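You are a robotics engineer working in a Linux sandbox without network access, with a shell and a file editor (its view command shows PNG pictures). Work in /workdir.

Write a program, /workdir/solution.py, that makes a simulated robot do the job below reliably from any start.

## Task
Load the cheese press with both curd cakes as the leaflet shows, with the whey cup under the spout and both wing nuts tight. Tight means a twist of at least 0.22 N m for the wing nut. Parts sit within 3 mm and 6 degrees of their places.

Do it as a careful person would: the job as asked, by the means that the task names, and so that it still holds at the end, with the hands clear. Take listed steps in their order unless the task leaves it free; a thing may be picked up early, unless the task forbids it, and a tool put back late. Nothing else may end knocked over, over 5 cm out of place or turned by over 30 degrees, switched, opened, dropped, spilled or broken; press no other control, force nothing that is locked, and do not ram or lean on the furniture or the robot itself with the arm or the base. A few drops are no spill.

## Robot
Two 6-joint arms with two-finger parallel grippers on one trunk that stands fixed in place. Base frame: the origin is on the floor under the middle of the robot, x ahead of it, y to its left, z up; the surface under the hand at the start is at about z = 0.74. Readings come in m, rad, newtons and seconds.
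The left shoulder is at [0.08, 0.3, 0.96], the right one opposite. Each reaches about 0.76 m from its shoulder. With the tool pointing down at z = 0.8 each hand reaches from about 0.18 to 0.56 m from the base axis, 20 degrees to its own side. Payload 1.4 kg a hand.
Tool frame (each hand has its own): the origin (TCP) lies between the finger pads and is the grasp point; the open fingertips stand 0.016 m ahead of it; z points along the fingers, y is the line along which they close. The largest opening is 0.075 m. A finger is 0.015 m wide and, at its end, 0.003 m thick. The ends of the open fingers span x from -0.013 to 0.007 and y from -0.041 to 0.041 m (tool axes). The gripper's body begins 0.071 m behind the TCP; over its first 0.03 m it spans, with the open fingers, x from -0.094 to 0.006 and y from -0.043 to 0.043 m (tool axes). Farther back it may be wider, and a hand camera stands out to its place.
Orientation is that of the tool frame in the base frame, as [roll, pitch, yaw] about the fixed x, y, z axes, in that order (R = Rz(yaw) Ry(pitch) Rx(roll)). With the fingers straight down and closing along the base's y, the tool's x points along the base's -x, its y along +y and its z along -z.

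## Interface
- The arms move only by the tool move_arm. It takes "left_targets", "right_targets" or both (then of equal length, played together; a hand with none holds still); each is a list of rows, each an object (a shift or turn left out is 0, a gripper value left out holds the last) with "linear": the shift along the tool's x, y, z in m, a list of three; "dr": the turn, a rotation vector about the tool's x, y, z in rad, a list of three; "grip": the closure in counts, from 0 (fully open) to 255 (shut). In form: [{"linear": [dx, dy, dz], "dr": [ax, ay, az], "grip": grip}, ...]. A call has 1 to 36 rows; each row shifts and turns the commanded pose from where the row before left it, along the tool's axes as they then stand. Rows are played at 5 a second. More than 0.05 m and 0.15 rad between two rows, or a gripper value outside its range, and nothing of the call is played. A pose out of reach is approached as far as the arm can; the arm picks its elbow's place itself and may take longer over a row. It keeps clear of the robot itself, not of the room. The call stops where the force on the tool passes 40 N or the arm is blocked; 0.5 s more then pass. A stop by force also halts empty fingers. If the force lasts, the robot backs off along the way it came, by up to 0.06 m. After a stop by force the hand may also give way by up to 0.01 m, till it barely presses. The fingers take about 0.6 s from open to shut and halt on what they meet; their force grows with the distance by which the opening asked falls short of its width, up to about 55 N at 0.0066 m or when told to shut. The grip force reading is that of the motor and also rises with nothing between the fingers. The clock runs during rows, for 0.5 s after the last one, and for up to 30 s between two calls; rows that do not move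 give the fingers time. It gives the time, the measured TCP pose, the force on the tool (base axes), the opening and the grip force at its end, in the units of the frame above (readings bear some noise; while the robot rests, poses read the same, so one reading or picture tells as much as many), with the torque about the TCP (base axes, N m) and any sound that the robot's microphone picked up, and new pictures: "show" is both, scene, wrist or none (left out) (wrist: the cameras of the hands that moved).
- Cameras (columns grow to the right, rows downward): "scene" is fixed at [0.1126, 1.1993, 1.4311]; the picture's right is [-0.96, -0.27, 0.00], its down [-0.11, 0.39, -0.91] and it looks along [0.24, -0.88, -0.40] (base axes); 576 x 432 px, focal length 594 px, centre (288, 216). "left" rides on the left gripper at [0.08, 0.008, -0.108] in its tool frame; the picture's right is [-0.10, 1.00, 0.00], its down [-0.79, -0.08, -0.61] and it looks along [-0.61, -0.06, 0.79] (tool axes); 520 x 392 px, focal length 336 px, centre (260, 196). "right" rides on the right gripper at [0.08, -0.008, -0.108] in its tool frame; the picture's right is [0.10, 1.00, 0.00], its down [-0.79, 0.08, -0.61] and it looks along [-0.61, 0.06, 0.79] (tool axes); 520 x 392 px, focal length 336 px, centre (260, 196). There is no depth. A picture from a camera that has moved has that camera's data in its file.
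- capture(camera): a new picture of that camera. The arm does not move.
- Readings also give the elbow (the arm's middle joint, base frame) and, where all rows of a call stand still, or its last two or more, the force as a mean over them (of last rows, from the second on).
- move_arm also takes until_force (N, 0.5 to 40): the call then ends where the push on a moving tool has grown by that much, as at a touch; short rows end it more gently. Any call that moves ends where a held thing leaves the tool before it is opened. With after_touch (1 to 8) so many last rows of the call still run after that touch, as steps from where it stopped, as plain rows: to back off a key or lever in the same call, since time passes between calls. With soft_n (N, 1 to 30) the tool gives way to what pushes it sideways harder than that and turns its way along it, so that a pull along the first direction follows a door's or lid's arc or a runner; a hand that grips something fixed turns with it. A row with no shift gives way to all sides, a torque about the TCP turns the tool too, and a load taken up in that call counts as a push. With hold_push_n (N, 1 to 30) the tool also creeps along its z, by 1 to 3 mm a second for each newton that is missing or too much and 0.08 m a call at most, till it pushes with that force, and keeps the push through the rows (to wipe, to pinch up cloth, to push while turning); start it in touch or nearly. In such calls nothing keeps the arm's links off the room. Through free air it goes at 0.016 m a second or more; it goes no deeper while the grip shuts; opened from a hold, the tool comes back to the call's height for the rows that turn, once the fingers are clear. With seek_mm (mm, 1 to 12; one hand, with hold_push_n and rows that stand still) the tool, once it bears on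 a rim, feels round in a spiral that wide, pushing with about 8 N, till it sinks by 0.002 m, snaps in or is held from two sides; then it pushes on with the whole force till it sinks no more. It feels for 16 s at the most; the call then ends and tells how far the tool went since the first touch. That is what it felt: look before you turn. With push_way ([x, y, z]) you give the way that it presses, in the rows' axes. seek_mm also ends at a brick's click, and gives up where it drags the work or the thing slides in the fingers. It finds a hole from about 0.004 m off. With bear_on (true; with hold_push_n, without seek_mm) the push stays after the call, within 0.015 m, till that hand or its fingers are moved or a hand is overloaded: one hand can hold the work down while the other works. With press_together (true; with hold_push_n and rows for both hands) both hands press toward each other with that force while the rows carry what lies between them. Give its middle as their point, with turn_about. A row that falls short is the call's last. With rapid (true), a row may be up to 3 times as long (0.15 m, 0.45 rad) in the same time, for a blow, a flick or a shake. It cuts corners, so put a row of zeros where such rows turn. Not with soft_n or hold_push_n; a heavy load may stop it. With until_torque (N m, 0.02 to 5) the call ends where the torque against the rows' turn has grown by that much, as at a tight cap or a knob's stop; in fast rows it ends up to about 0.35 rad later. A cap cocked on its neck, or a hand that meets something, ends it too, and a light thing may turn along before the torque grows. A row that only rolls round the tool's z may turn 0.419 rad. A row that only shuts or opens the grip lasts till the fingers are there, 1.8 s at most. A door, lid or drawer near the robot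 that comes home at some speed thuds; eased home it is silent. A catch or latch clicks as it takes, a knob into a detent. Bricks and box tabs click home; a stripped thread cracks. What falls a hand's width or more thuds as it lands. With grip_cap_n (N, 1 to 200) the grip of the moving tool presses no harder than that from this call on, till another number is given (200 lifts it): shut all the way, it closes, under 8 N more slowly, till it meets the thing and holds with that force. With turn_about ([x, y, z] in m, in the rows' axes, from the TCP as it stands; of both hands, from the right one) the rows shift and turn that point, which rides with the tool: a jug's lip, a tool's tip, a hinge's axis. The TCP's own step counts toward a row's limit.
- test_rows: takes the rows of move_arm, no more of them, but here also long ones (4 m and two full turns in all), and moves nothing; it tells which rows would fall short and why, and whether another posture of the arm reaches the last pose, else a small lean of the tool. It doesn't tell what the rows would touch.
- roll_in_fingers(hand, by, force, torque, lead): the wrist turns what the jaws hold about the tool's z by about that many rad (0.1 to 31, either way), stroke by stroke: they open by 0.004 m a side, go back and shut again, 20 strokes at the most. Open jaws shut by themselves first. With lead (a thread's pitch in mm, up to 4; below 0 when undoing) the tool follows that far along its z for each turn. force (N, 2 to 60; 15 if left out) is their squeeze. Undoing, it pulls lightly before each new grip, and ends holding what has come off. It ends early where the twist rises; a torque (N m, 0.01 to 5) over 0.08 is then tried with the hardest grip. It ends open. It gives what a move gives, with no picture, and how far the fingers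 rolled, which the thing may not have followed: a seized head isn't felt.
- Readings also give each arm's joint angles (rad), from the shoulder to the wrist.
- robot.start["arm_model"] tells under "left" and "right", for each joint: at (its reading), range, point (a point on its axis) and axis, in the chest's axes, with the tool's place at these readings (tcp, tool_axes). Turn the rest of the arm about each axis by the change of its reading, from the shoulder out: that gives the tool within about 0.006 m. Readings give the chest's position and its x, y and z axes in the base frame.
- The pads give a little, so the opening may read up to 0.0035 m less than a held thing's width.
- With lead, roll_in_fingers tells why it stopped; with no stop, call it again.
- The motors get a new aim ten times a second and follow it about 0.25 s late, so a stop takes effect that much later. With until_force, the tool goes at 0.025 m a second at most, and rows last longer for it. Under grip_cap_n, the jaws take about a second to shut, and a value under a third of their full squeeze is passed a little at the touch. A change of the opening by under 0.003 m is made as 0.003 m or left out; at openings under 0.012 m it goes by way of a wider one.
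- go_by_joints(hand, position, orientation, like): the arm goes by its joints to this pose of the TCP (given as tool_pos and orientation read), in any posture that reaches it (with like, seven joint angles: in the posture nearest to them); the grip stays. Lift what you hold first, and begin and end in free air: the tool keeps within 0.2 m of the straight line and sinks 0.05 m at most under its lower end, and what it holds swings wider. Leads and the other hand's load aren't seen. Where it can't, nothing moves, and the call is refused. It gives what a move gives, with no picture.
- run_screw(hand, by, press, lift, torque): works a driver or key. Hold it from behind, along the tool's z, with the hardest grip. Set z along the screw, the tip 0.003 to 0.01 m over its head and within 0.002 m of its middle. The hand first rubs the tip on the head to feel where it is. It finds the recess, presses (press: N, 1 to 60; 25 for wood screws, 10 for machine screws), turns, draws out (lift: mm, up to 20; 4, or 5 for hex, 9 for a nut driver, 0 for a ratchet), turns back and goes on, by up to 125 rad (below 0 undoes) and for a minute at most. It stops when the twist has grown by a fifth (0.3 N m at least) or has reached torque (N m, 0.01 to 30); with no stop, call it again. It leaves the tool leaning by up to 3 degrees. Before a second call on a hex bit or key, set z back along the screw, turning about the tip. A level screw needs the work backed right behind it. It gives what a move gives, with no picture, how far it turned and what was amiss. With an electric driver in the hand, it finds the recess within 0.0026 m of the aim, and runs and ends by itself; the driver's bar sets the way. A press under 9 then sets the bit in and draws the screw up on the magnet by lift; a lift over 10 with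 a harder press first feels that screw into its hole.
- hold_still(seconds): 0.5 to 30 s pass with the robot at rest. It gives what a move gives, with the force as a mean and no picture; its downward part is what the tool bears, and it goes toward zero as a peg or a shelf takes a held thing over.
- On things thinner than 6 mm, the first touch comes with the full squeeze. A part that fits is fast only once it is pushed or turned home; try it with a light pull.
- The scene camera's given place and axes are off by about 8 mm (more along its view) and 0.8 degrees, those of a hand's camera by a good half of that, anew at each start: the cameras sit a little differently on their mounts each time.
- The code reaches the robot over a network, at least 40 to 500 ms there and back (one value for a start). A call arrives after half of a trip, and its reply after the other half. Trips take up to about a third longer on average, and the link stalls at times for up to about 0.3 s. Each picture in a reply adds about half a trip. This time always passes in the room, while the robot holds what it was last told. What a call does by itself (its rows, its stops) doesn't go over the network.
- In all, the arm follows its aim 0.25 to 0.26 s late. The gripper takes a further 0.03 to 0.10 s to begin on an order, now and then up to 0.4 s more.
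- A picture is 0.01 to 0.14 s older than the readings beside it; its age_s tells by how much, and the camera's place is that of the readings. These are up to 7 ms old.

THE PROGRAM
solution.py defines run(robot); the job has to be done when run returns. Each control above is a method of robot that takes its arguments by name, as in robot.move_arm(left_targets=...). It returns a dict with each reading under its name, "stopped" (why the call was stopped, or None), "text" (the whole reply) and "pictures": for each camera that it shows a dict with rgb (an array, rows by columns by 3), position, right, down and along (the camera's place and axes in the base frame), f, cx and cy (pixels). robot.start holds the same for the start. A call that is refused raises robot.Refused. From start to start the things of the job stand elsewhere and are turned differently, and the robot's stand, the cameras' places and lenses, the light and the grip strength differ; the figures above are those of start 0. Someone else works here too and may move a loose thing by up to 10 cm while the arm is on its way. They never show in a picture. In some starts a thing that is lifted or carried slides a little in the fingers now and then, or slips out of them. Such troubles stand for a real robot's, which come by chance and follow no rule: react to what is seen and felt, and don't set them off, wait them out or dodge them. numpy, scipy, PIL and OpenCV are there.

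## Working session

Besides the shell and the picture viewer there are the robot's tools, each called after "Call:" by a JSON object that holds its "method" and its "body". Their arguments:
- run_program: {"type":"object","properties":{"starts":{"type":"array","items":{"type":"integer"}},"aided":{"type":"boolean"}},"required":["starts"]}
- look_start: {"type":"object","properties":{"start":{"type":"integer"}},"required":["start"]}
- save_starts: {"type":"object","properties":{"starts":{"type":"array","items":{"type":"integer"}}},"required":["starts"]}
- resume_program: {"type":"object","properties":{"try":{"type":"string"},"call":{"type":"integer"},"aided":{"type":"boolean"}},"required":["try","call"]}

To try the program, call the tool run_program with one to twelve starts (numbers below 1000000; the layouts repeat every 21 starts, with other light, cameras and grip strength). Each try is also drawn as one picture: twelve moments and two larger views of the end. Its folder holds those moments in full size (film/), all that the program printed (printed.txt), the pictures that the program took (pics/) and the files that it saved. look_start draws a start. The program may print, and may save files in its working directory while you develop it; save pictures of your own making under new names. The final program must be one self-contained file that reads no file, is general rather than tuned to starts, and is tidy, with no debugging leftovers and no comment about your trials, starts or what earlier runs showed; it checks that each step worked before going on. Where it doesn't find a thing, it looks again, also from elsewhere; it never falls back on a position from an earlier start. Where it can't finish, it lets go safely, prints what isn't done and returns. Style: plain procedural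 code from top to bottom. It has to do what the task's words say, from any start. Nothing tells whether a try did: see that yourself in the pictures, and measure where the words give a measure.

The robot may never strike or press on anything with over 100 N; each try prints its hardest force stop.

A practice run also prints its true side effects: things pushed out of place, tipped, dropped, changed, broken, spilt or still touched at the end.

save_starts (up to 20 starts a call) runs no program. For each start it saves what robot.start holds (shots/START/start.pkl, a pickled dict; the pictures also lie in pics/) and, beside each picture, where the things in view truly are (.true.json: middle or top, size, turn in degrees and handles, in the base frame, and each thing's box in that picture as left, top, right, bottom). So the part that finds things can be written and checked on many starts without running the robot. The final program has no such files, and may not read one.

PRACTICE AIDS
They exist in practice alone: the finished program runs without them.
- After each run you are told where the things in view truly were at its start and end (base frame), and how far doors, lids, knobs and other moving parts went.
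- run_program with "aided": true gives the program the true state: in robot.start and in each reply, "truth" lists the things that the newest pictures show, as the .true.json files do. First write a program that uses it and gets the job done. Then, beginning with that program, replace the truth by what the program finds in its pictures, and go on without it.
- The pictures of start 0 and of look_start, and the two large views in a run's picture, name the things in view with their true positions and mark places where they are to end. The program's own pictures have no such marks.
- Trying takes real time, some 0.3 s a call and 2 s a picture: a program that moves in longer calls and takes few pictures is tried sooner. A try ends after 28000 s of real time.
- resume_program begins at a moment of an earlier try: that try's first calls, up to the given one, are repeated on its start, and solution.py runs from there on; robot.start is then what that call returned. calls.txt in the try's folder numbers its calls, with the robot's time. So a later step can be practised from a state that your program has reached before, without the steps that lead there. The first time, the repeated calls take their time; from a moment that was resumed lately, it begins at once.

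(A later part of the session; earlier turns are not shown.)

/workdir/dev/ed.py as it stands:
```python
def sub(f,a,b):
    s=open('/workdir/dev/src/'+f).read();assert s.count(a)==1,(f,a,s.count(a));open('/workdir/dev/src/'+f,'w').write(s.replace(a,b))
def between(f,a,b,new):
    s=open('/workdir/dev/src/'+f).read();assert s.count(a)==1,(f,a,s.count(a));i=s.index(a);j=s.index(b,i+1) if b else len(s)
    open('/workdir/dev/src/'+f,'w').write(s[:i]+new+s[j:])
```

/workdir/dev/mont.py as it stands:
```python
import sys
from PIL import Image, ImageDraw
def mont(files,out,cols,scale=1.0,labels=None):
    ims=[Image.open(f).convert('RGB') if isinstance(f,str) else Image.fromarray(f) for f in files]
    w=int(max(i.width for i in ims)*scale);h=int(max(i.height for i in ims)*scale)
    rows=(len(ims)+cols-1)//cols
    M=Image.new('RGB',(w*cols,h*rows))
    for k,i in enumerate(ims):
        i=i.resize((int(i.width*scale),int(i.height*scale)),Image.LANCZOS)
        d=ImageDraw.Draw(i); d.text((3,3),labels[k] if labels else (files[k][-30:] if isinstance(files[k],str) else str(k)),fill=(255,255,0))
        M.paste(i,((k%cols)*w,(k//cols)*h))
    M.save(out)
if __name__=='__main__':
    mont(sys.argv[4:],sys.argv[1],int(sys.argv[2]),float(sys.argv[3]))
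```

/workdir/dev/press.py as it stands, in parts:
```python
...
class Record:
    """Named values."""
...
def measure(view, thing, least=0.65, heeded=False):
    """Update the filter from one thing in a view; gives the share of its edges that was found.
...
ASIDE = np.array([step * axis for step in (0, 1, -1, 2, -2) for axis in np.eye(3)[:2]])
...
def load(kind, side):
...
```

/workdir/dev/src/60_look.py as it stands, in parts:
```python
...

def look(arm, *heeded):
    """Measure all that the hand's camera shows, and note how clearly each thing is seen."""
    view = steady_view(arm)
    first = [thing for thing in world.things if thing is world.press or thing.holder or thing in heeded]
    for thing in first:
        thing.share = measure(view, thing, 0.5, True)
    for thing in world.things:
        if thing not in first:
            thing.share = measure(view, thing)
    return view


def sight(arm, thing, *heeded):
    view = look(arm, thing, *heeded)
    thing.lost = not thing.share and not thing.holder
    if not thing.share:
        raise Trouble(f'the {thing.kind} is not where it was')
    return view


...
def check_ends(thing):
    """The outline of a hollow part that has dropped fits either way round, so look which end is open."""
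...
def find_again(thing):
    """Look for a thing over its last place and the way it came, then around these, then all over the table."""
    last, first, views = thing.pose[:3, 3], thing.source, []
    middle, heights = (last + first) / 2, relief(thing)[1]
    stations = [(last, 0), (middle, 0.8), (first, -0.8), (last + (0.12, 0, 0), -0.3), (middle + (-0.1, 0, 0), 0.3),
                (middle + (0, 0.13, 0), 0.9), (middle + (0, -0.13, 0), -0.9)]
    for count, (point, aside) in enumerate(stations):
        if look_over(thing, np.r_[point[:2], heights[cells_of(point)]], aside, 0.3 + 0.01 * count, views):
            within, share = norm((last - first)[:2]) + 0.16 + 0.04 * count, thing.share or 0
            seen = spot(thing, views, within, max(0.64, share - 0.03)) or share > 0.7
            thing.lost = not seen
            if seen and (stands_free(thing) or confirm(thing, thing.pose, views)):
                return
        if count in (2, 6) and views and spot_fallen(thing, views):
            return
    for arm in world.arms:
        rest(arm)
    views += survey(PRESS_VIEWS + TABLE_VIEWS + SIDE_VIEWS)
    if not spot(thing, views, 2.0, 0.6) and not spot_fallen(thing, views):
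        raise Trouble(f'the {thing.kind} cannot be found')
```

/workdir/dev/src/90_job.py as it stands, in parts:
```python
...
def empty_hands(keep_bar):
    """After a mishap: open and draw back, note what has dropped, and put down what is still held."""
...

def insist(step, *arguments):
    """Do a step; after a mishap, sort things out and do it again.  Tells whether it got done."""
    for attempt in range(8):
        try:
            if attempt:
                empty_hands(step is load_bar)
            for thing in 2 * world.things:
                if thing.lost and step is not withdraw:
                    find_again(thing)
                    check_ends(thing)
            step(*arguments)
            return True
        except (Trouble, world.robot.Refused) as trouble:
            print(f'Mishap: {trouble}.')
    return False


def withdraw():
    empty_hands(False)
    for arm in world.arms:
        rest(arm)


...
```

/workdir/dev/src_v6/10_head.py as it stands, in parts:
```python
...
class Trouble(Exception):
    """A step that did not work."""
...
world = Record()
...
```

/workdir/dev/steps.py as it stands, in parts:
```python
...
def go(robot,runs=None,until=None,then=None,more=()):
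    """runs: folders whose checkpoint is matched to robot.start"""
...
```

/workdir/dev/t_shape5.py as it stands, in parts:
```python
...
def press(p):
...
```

```bash
cd /workdir; ls runs/037_start105/ov | sed -n '70,90p' | tr '\n' ' '; echo; grep -nE "TROUBLE|look|TAKE|FOUND|search" runs/037_start43/trace.txt | sed -n '/DROP/,$p;30,75p' | cut -c1-190 | head -60; ls runs/037_start105/film
```

```text
0335_r.jpg 0338_l.jpg 0341_r.jpg 0394_r.jpg 0396_r.jpg 0398_r.jpg 0401_l.jpg 0403_l.jpg 0406_r.jpg 0408_r.jpg 0411_l.jpg 0414_r.jpg 0467_r.jpg 0469_r.jpg 0471_r.jpg 0474_l.jpg 0476_l.jpg 0479_r.jpg 0481_r.jpg 0484_l.jpg 0487_r.jpg 
42:[80 t=205 w=344]  TAKE cup l 4.3 w48 l54 h-86 cup est [506.  205.2 764.2] yaw 30.0 tilt 92.3 | true [515. 205. 764.] yaw -153.0 tilt 92
44:[83 t=219 w=355]  look l pre0.79 cak0.83 cak0.88 mou0.82 bar0.81 pan0.65 cup0.67
45:[85 t=222 w=357]  look l pre0.60 boa0.93 cak0.88 mou0.00 cup0.00
46:[85 t=222 w=358]  TROUBLE the cup is not where it was < insist load fetch take sight
48:[88 t=228 w=363]  look l pre0.84 mou0.94 pan0.65 cup0.63
49:[88 t=228 w=363]  search cup [(0.43, 0.2, [742, 16]), (0.34, 0.13, [500, 202]), (0.32, 0.12, [499, 203]), (0.3, 0.11, [450, 231])]
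50:[90 t=233 w=367]  look l pre0.71 mou0.99 pan0.70 cup0.55
51:[90 t=233 w=369]  search cup [(0.38, 0.16, [742, 16]), (0.35, 0.13, [500, 202]), (0.33, 0.12, [500, 203]), (0.25, 0.09, [539, 222])]
52:[92 t=238 w=373]  look l pre0.62 mou0.00 mou0.68
53:[92 t=238 w=376]  search mould [(0.8, 0.64, [351, 306]), (0.3, 0.13, [539, 319]), (0.28, 0.1, [543, 336]), (0.21, 0.07, [502, 176])]
54:[92 t=238 w=378]  search cup [(0.38, 0.17, [742, 12]), (0.34, 0.12, [499, 202]), (0.33, 0.12, [502, 199]), (0.28, 0.1, [537, 222])]
55:[92 t=238 w=380]  search cup [(0.38, 0.17, [742, 12]), (0.34, 0.12, [499, 202]), (0.33, 0.12, [502, 199]), (0.28, 0.1, [537, 222])]
57:[94 t=272 w=483]  look l pre0.77 mou1.00 pan0.79 cup0.78
59:[96 t=276 w=488]  look l pre0.85 mou0.96 fol1.00 cup0.70
61:[96 t=276 w=488]  FOUND cup est [503.2 206.4 769.1] yaw -147.9 tilt 89.0 | true [515. 205. 764.] yaw -153.0 tilt 92
63:[98 t=280 w=491]  look l pre0.89 boa0.97 mou0.90 cup0.72
65:[100 t=283 w=494]  look l pre0.82 mou0.79 fol0.80 bar0.89 cup0.51
67:[100 t=283 w=512]  TAKE cup l 3.4 w48 l56 h-83 cup est [505.  206.6 766.7] yaw -148.0 tilt 89.1 | true [515. 205. 764.] yaw -153.0 tilt 92
69:[103 t=297 w=521]  look l pre0.84 boa0.82 cak0.94 cak0.87 mou0.83 bar0.80 cup0.71
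70:[105 t=300 w=523]  look l pre0.74 boa0.73 cak0.87 mou0.00 pan0.00 cup0.00
71:[105 t=300 w=523]  TROUBLE the cup is not where it was < insist load fetch take sight
73:[108 t=306 w=527]  look l pre0.84 mou0.96 pan0.67 cup0.55
74:[108 t=306 w=528]  search cup [(0.32, 0.14, [745, 17]), (0.35, 0.13, [502, 199]), (0.33, 0.13, [500, 199]), (0.33, 0.12, [499, 203])]
76:[110 t=311 w=531]  look l pre0.61 mou0.98 mou1.00 pan0.70 cup0.63
77:[110 t=311 w=532]  search cup [(0.4, 0.18, [738, 20]), (0.34, 0.12, [533, 291]), (0.32, 0.12, [502, 203]), (0.3, 0.11, [497, 203])]
78:[112 t=316 w=535]  look l pre0.70 mou0.82 mou0.84
79:[112 t=316 w=536]  search cup [(0.32, 0.12, [504, 202]), (0.26, 0.12, [743, 19]), (0.3, 0.11, [499, 203]), (0.21, 0.08, [356, 273])]
80:[112 t=316 w=536]  search cup [(0.32, 0.12, [504, 202]), (0.26, 0.12, [743, 19]), (0.3, 0.11, [499, 203]), (0.21, 0.08, [356, 273])]
82:[114 t=350 w=635]  look l pre0.80 mou1.00 pan0.79 cup0.80
84:[116 t=354 w=639]  look l pre0.83 mou0.97 cup0.70
86:[116 t=354 w=639]  FOUND cup est [503.3 206.7 769.1] yaw -148.1 tilt 88.8 | true [515. 205. 764.] yaw -153.0 tilt 92
88:[118 t=358 w=643]  look l pre0.88 boa1.00 mou0.90 cup0.64
90:[120 t=361 w=646]  look l pre0.83 mou0.81 fol0.82 bar0.94 cup0.56
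92:[120 t=361 w=666]  TAKE cup l 4.2 w48 l57 h-84 cup est [505.2 206.3 766. ] yaw -148.1 tilt 88.9 | true [515. 205. 764.] yaw -153.0 tilt 92
94:[123 t=375 w=676]  look l pre0.80 boa0.81 cak0.96 cak0.91 mou0.87 bar0.82 cup0.66
95:[125 t=378 w=679]  look l pre0.74 boa0.80 cak0.90 cup0.00
96:[125 t=378 w=679]  TROUBLE the cup is not where it was < insist load fetch take sight
98:[128 t=384 w=685]  look l pre0.83 mou0.99 cup0.53
99:[128 t=384 w=686]  search cup [(0.32, 0.15, [744, 14]), (0.34, 0.12, [758, 10]), (0.3, 0.11, [505, 165]), (0.28, 0.1, [452, 232])]
101:[130 t=389 w=690]  look l pre0.58 mou0.97 mou0.87 pan0.69 cup0.66
102:[130 t=389 w=691]  search cup [(0.35, 0.17, [743, 15]), (0.32, 0.12, [499, 208]), (0.32, 0.12, [505, 199]), (0.28, 0.1, [542, 225])]
103:[132 t=394 w=695]  look l pre0.92 mou0.92 mou0.75 pan0.67 cup0.59
104:[132 t=394 w=696]  search cup [(0.4, 0.15, [757, 3]), (0.29, 0.14, [745, 11]), (0.28, 0.1, [497, 209]), (0.21, 0.08, [505, 166])]
105:[132 t=394 w=697]  search cup [(0.4, 0.15, [757, 3]), (0.29, 0.14, [745, 11]), (0.28, 0.1, [497, 209]), (0.21, 0.08, [505, 166])]
107:[134 t=428 w=800]  look l pre0.88 fol0.90 pan0.80
108:[134 t=428 w=801]  search cup [(0.41, 0.19, [741, 13]), (0.34, 0.15, [755, -1]), (0.32, 0.12, [499, 206]), (0.25, 0.09, [355, 271])]
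00_0s.png
01_51s.png
02_110s.png
03_179s.png
04_284s.png
05_402s.png
06_677s.png
07_907s.png
08_1173s.png
09_1448s.png
10_1704s.png
11_2034s.png
```

```bash
cd /workdir; python3 dev/mont.py dev/m.png 3 0.62 runs/037_start43/ov/0078_l.jpg runs/037_start43/ov/0083_l.jpg runs/037_start43/ov/0085_l.jpg runs/037_start43/ov/0094_l.jpg runs/037_start43/ov/0105_l.jpg runs/037_start43/ov/0100_l.jpg runs/037_start105/ov/0335_r.jpg runs/037_start105/ov/0396_r.jpg runs/037_start105/ov/0401_l.jpg
```

```text
(no output)
```

View /workdir/dev/m.png

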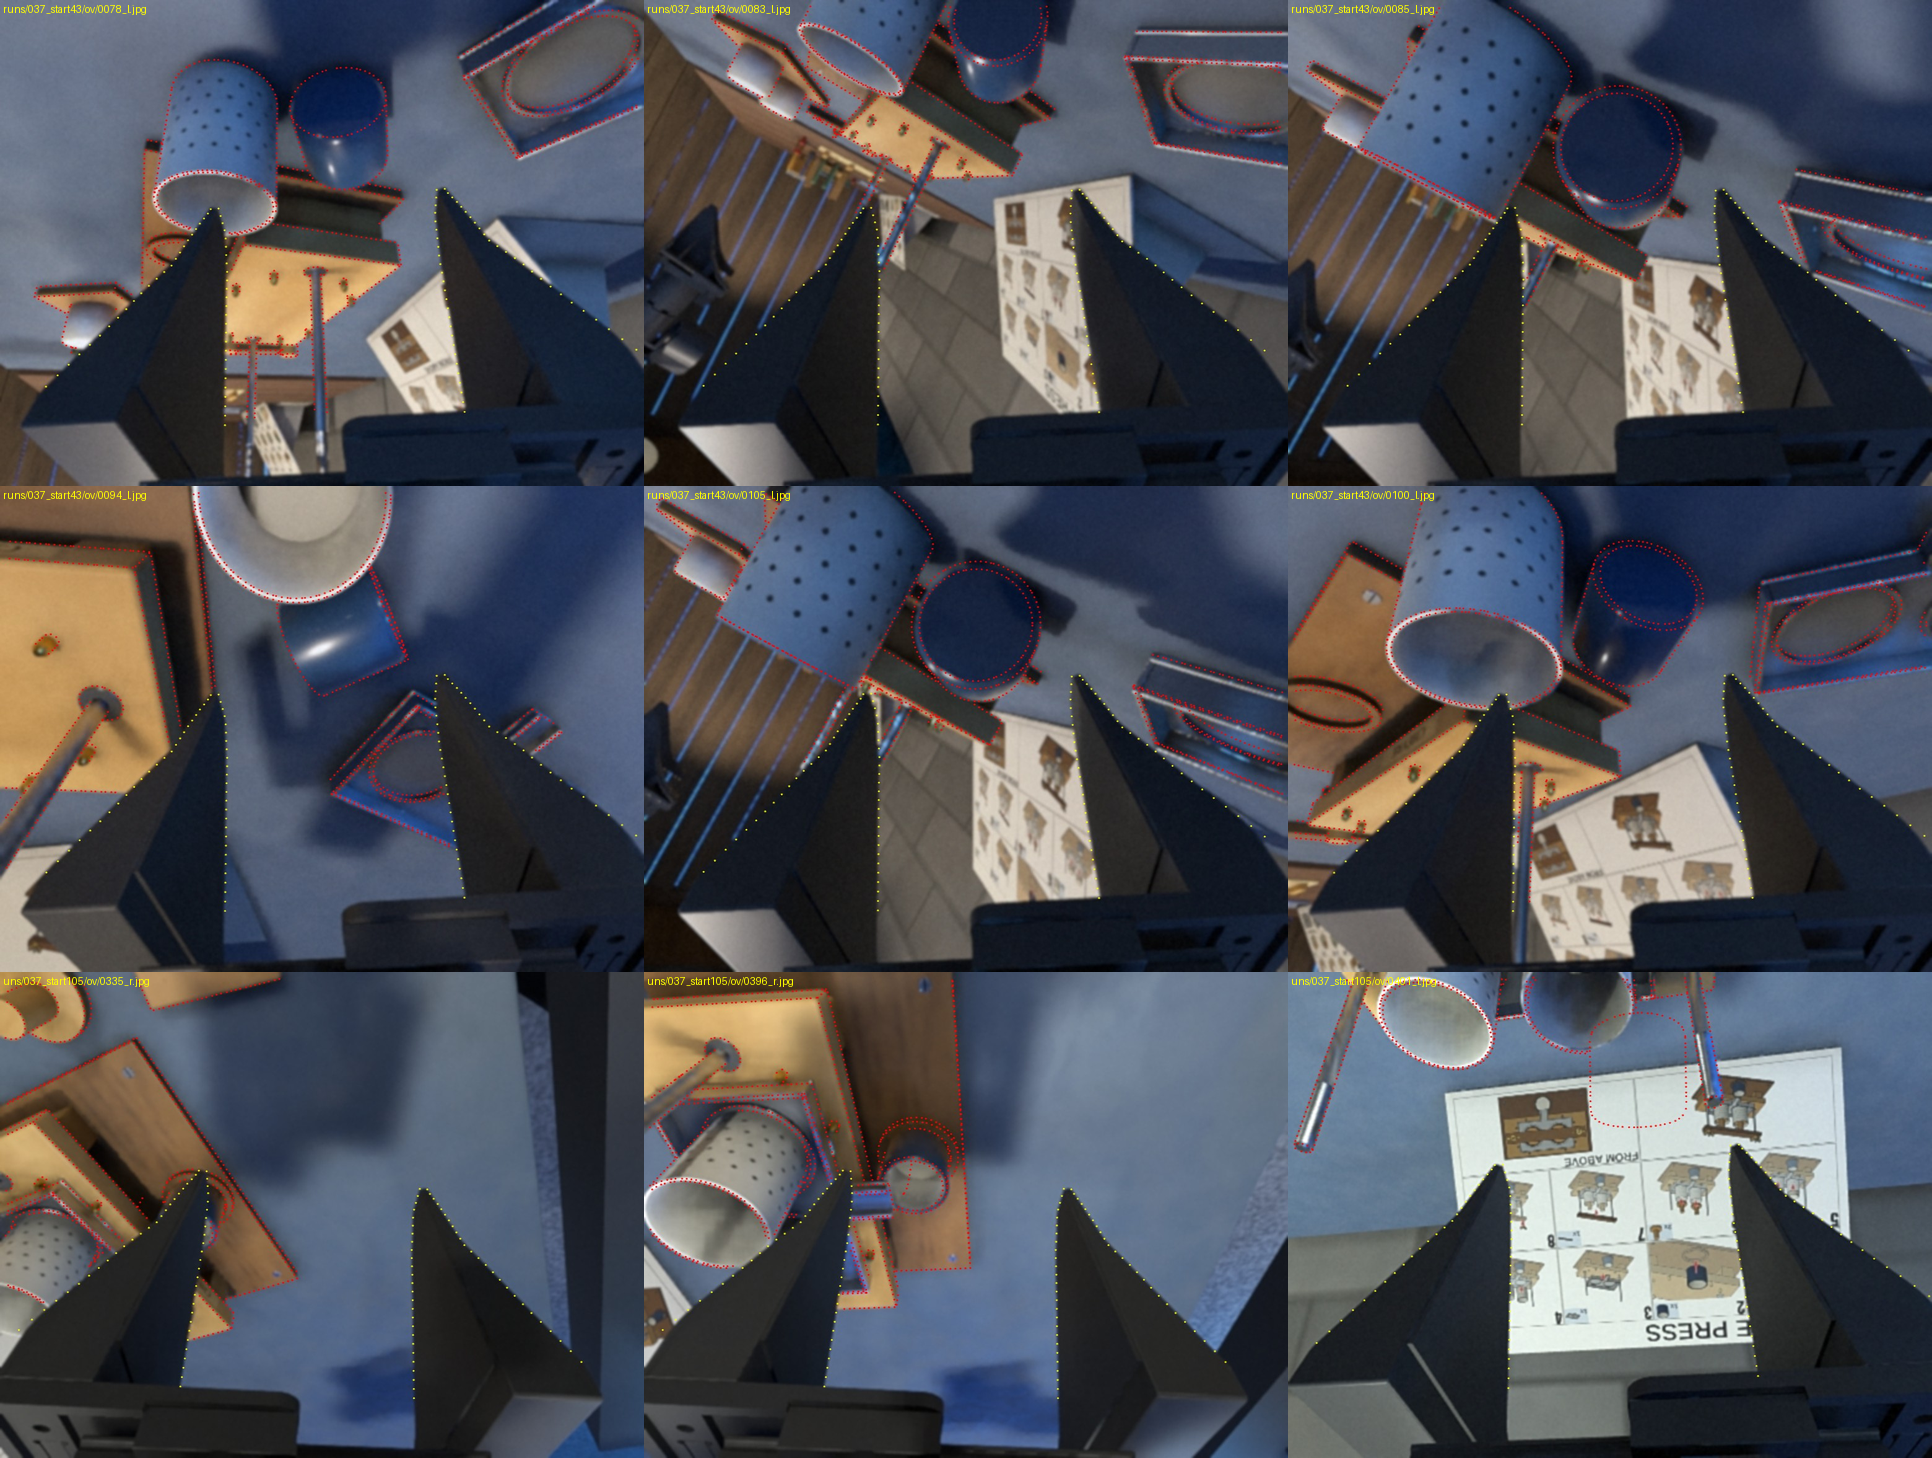

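```bash
cd /workdir; python3 dev/mont.py dev/m.png 2 1.2 runs/037_start105/film/06_677s.png runs/037_start105/film/11_2034s.png; tail -12 runs/037_start105/printed.txt | cut -c1-300; ls runs/037_start105 | tr '\n' ' '
```

```text
Mishap: the mould is not where it was.
[222 t=435 w=570] DROP cake est [ 375.1 -166.8  835.4] yaw -14.9 tilt 60.4 | true [ 376. -164.  835.] yaw -111.0 tilt 61
Mishap: test drop.
[242 t=486 w=634] DROP cake est [471.8  -9.3 927.7] yaw -68.6 tilt 23.1 | true [472.  -7. 927.] yaw -49.0 tilt 157
Mishap: test drop.
Mishap: the cake cannot be found.
Mishap: the cake cannot be found.
Mishap: the cake cannot be found.
Mishap: the cake cannot be found.
Mishap: the cake cannot be found.
Mishap: the cake cannot be found.
[678 t=2034 w=4151] NOT DONE the left cake
calls.txt ck_00.pkl ck_01.pkl ck_02.pkl ck_03.pkl ck_04.pkl film film.png log.pkl ov pics printed.txt solution.py trace.txt 
```

View /workdir/dev/m.png

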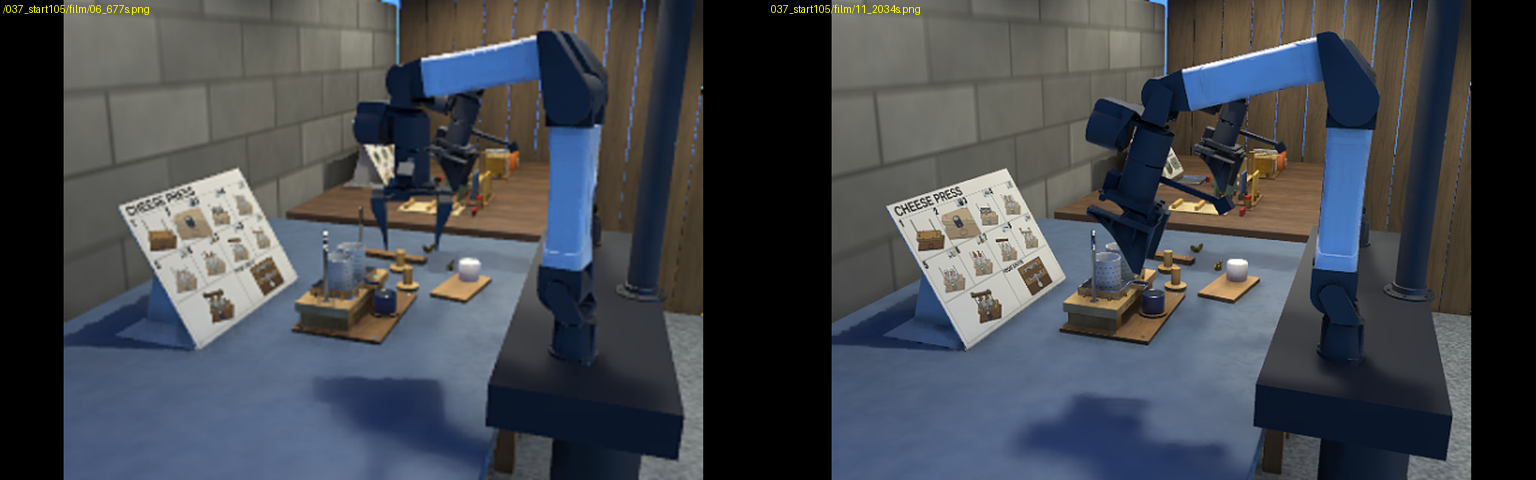

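```bash
cd /workdir/dev; cat > t.py <<'E'
from dv import *
for run,n0 in (('037_start105',243),('037_start104',0)):
    L=pickle.load(open(f'/workdir/runs/{run}/log.pkl','rb'));last=None
    for k,(m,kw,r) in enumerate(L):
        if k>n0 and m=='capture':
            c=sorted(tuple(np.round(t['centre'],2).tolist())+(t['tilt'],) for t in r.get('truth',[]) if t['name']=='curd cake')
            for x in c:
                if last is None: last=set()
                if x not in last: print(run,k,kw,x);last.add(x)
E
python3 t.py | tail -22; grep -nE "DROP" ../runs/037_start104/trace.txt | cut -c1-200
```

```text
037_start105 247 {'camera': 'right'} (0.07, 0.1, 0.16, 90)
037_start105 247 {'camera': 'right'} (0.32, -0.26, 0.77, 0)
037_start104 1 {'camera': 'left'} (0.4, -0.22, 0.77, 0)
037_start104 1 {'camera': 'left'} (0.42, -0.3, 0.77, 0)
037_start104 181 {'camera': 'right'} (0.42, -0.3, 0.8, 0)
037_start104 187 {'camera': 'right'} (0.28, -0.08, 0.77, 90)
037_start104 208 {'camera': 'right'} (0.27, -0.08, 0.78, 50)
037_start104 211 {'camera': 'right'} (0.31, -0.11, 0.78, 17)
037_start104 216 {'camera': 'right'} (0.31, -0.11, 0.76, 0)
037_start104 229 {'camera': 'right'} (0.31, -0.11, 0.79, 0)
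037_start104 236 {'camera': 'left'} (-0.95, -0.75, 0.03, 90)
037_start104 654 {'camera': 'right'} (0.4, -0.22, 0.8, 0)
037_start104 656 {'camera': 'right'} (0.54, 0.04, 0.92, 1)
037_start104 660 {'camera': 'right'} (0.54, 0.04, 0.9, 1)
037_start104 662 {'camera': 'right'} (0.54, 0.04, 0.9, 2)
037_start104 664 {'camera': 'right'} (0.54, 0.04, 0.89, 2)
037_start104 666 {'camera': 'right'} (0.54, 0.04, 0.87, 2)
037_start104 669 {'camera': 'right'} (0.54, 0.04, 0.83, 0)
112:[182 t=403 w=522] DROP cake est [ 445.5 -130.5  873.7] yaw 59.9 tilt 9.3 | true [ 456. -131.  872.] yaw -12.0 tilt 7
160:[230 t=562 w=802] DROP cake est [496.7  12.5 921.5] yaw 170.1 tilt 0.3 | true [507.  13. 922.] yaw 87.0 tilt 0
```

```bash
cd /workdir; for f in runs/03[0-7]_start*/trace.txt runs/02[5-9]_start*/trace.txt; do awk -v f=$(echo $f | cut -d/ -f2) '/TAKE /{t=$5" "$6} /TROUBLE.*left the tool/ && !/swing/{s=$0; sub(/.*</,"",s); match($0,/row [0-9]+/); printf "%s %s %s |%s\n", f,t,substr($0,RSTART,RLENGTH),s; want=1} want&&/FOUND|cannot be found/{print "      ",$0; want=0}' $f; done | cut -c1-170; ls -d runs/03[0-7]_start* runs/02[5-9]_start* | wc -l
```

```text
032_start23 nut r row 7 | insist load_nut load fetch make_way set_down travel follow play
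       [431 t=848 w=1231]  FOUND nut est [ 562.7 -354.4  751. ] yaw -69.6 tilt 0.0 | true [ 562. -356.  751.] yaw -71.0 tilt 0
032_start25 cake r row 18 | insist load_cake load put travel follow play
       [243 t=471 w=706]  TROUBLE the cake cannot be found < insist find_again
033_start34 follower r row 6 | insist load_follower load put travel follow play
       [278 t=503 w=664]  FOUND follower est [ 461.2 -179.   767. ] yaw 17.7 tilt 0.0 | true [ 467. -179.  767.] yaw -92.0 tilt 0
033_start34 nut l row 8 | insist load_nut load fetch take rise follow play
       [436 t=791 w=1045]  FOUND nut est [330.8  -2.9 751.1] yaw 179.7 tilt 0.0 | true [335.  -4. 751.] yaw 1.0 tilt 0
033_start36 mould l row 14 | insist load_mould load put travel follow play
       [181 t=397 w=519]  TROUBLE the mould cannot be found < insist find_again
034_start42 pan l row 7 | insist load fetch take rise follow play
       [107 t=198 w=257]  FOUND pan est [584.7 245.5 748.8] yaw 19.8 tilt 0.0 | true [581. 250. 749.] yaw -70.0 tilt 0
036_start52 mould l row 8 | insist load fetch take rise follow play
       [155 t=330 w=413]  FOUND mould est [369.  375.5 775. ] yaw 0.6 tilt 0.0 | true [372. 374. 775.] yaw -91.0 tilt 0
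037_start105 cup l row 8 | insist load fetch take rise follow play
       [66 t=137 w=216]  FOUND cup est [617.5 395.9 762. ] yaw 0.1 tilt 0.0 | true [616. 398. 762.] yaw -41.0 tilt 0
037_start106 mould l row 21 | insist empty_hands set_down travel follow play
       [166 t=336 w=492]  FOUND mould est [326.1  31.5 774.9] yaw -29.7 tilt 0.0 | true [335.  33. 775.] yaw -104.0 tilt 0
037_start42 pan l row 7 | insist load fetch take rise follow play
       [101 t=193 w=296]  FOUND pan est [585.3 243.7 748.7] yaw 20.6 tilt 0.0 | true [582. 248. 749.] yaw -69.0 tilt 0
58
```

```bash
cd /workdir/dev; grep -n "class\|^def \|^[A-Z_, ]* = " src/10_head.py; cat > t.py <<'E'
from ed import *
sub('60_look.py','''def look(arm, *heeded):
''','''def look(arm, *heeded, least=0.5):
''')
sub('60_look.py',"thing.share = measure(view, thing, 0.5, True)","thing.share = measure(view, thing, least if thing in heeded else 0.5, True)")
sub('60_look.py','''def sight(arm, thing, *heeded):
    view = look(arm, thing, *heeded)
''','''def sight(arm, thing, *heeded):
    """Look, and insist on seeing a thing.  One that was approached in vain before may show only faintly."""
    view = look(arm, thing, *heeded, least=np.clip(0.62 - 0.07 * len(thing.tried), 0.36, 0.5))
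''')
sub('60_look.py',"raise Trouble(f'the {thing.kind} cannot be found')","raise Missing(f'the {thing.kind} cannot be found')")
between('90_job.py','def insist(step','def withdraw','''def insist(step, *arguments):
    """Do a step; after a mishap, sort things out and do it again.  Tells whether it got done."""
    mishaps = 0
    while mishaps < 9:
        try:
            if mishaps:
                empty_hands(step is load_bar)
            for thing in 2 * world.things:
                if thing.lost and step is not withdraw:
                    find_again(thing)
                    check_ends(thing)
            step(*arguments)
            return True
        except (Trouble, world.robot.Refused) as trouble:
            print(f'Mishap: {trouble}.')
            mishaps += 4 if isinstance(trouble, Missing) else 1
    return False


''')
E
python3 t.py; sed -n 1,45p src/10_head.py
```

```text
16:TABLE = 0.74
17:OPEN = 0.075
18:JOINTS = [0, 1, 3, 4, 5, 6]
19:UP = np.array([0.0, 0.0, 1.0])
22:class Record:
29:class Trouble(Exception):
33:class Slipped(Trouble):
42:def frame(position=(0, 0, 0), turn=(0, 0, 0)):
49:def upright(x, y, z, yaw=0.0):
53:def leaning(position, heading, lean, spin=0.0):
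59:def shifted(pose, by):
65:def carry(pose, points):
69:def turn_of(matrix):
73:def yaw_of(pose):
77:def tilt_of(pose):
81:def wrapped(angle, period=2 * np.pi):
85:def unit(vectors):
89:def cross_matrix(v):
93:def adjoint(pose):
"""Load the cheese press: cup, pan, moulds, cakes, followers, bar and wing nuts.

The hand cameras do all the measuring.  The edges of simple solid models are fitted to each
picture, and one Kalman filter keeps the places of the parts together with the errors of the
arms and of the camera mounts.  Units are metres, radians and newtons.
"""
import heapq

import cv2
import numpy as np
from numpy.linalg import inv, norm
from scipy.spatial import ConvexHull
from scipy.spatial.distance import cdist
from scipy.spatial.transform import Rotation

TABLE = 0.74
OPEN = 0.075
JOINTS = [0, 1, 3, 4, 5, 6]
UP = np.array([0.0, 0.0, 1.0])


class Record:
    """Named values."""

    def __init__(self, **values):
        vars(self).update(values)


class Trouble(Exception):
    """A step that did not work."""


class Slipped(Trouble):
    """What the hand held has left it."""


world = Record()


# ---------------------------------------------------------------- rigid motions

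def frame(position=(0, 0, 0), turn=(0, 0, 0)):
    pose = np.eye(4)
    pose[:3, :3] = Rotation.from_rotvec(turn).as_matrix()
    pose[:3, 3] = position
```

```bash
cd /workdir/dev; cat > t.py <<'E'
from ed import *
sub('10_head.py','''

world = Record()''','''

class Missing(Trouble):
    """A part that a search of the whole table did not show."""


world = Record()''')
E
python3 t.py; cd ..; sh dev/build.sh; cat > solution.py <<'E'
import sys; sys.path.insert(0,'/workdir/dev')
from steps import *
def run(robot):
    go(robot,[])
E
cp solution.py dev/wrap_plain.py; cp -r dev/src dev/src_v7; cd dev; python3 -c "
import press; print(press.ASIDE.tolist())"; cat rep.py
```

```text
[[0.0, 0.0, 0.0], [0.0, 0.0, 0.0], [1.0, 0.0, 0.0], [0.0, 1.0, 0.0], [-1.0, -0.0, -0.0], [-0.0, -1.0, -0.0], [2.0, 0.0, 0.0], [0.0, 2.0, 0.0], [-2.0, -0.0, -0.0], [-0.0, -2.0, -0.0]]
import sys,glob,re
for d in sorted(sum([glob.glob(f'/workdir/runs/{a}*') for a in sys.argv[1:]],[])):
    try: L=open(d+'/trace.txt').read().split('\n')
    except OSError: print(d,'no trace');continue
    ck=[l for l in L if 'CHECKPOINT' in l]
    print('==',d[14:],'last',ck[-1] if ck else None,[l[l.index(']')+2:] for l in L if ' END ' in l or 'ALL DONE' in l or 'NOT DONE' in l],'lined',sum('LINED' in l for l in L),'blocked',sum('BLOCKED' in l for l in L),'unal',sum('UNALIGNED' in l for l in L),'strokes',sum('STROKE' in l for l in L))
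    for l in [l for l in L if 'TROUBLE' in l or 'CRASH' in l or 'FOUND' in l][:9]: print('  ',re.sub(r' w=\d+','',l).replace('insist ','').replace('TROUBLE ','')[:190])
```

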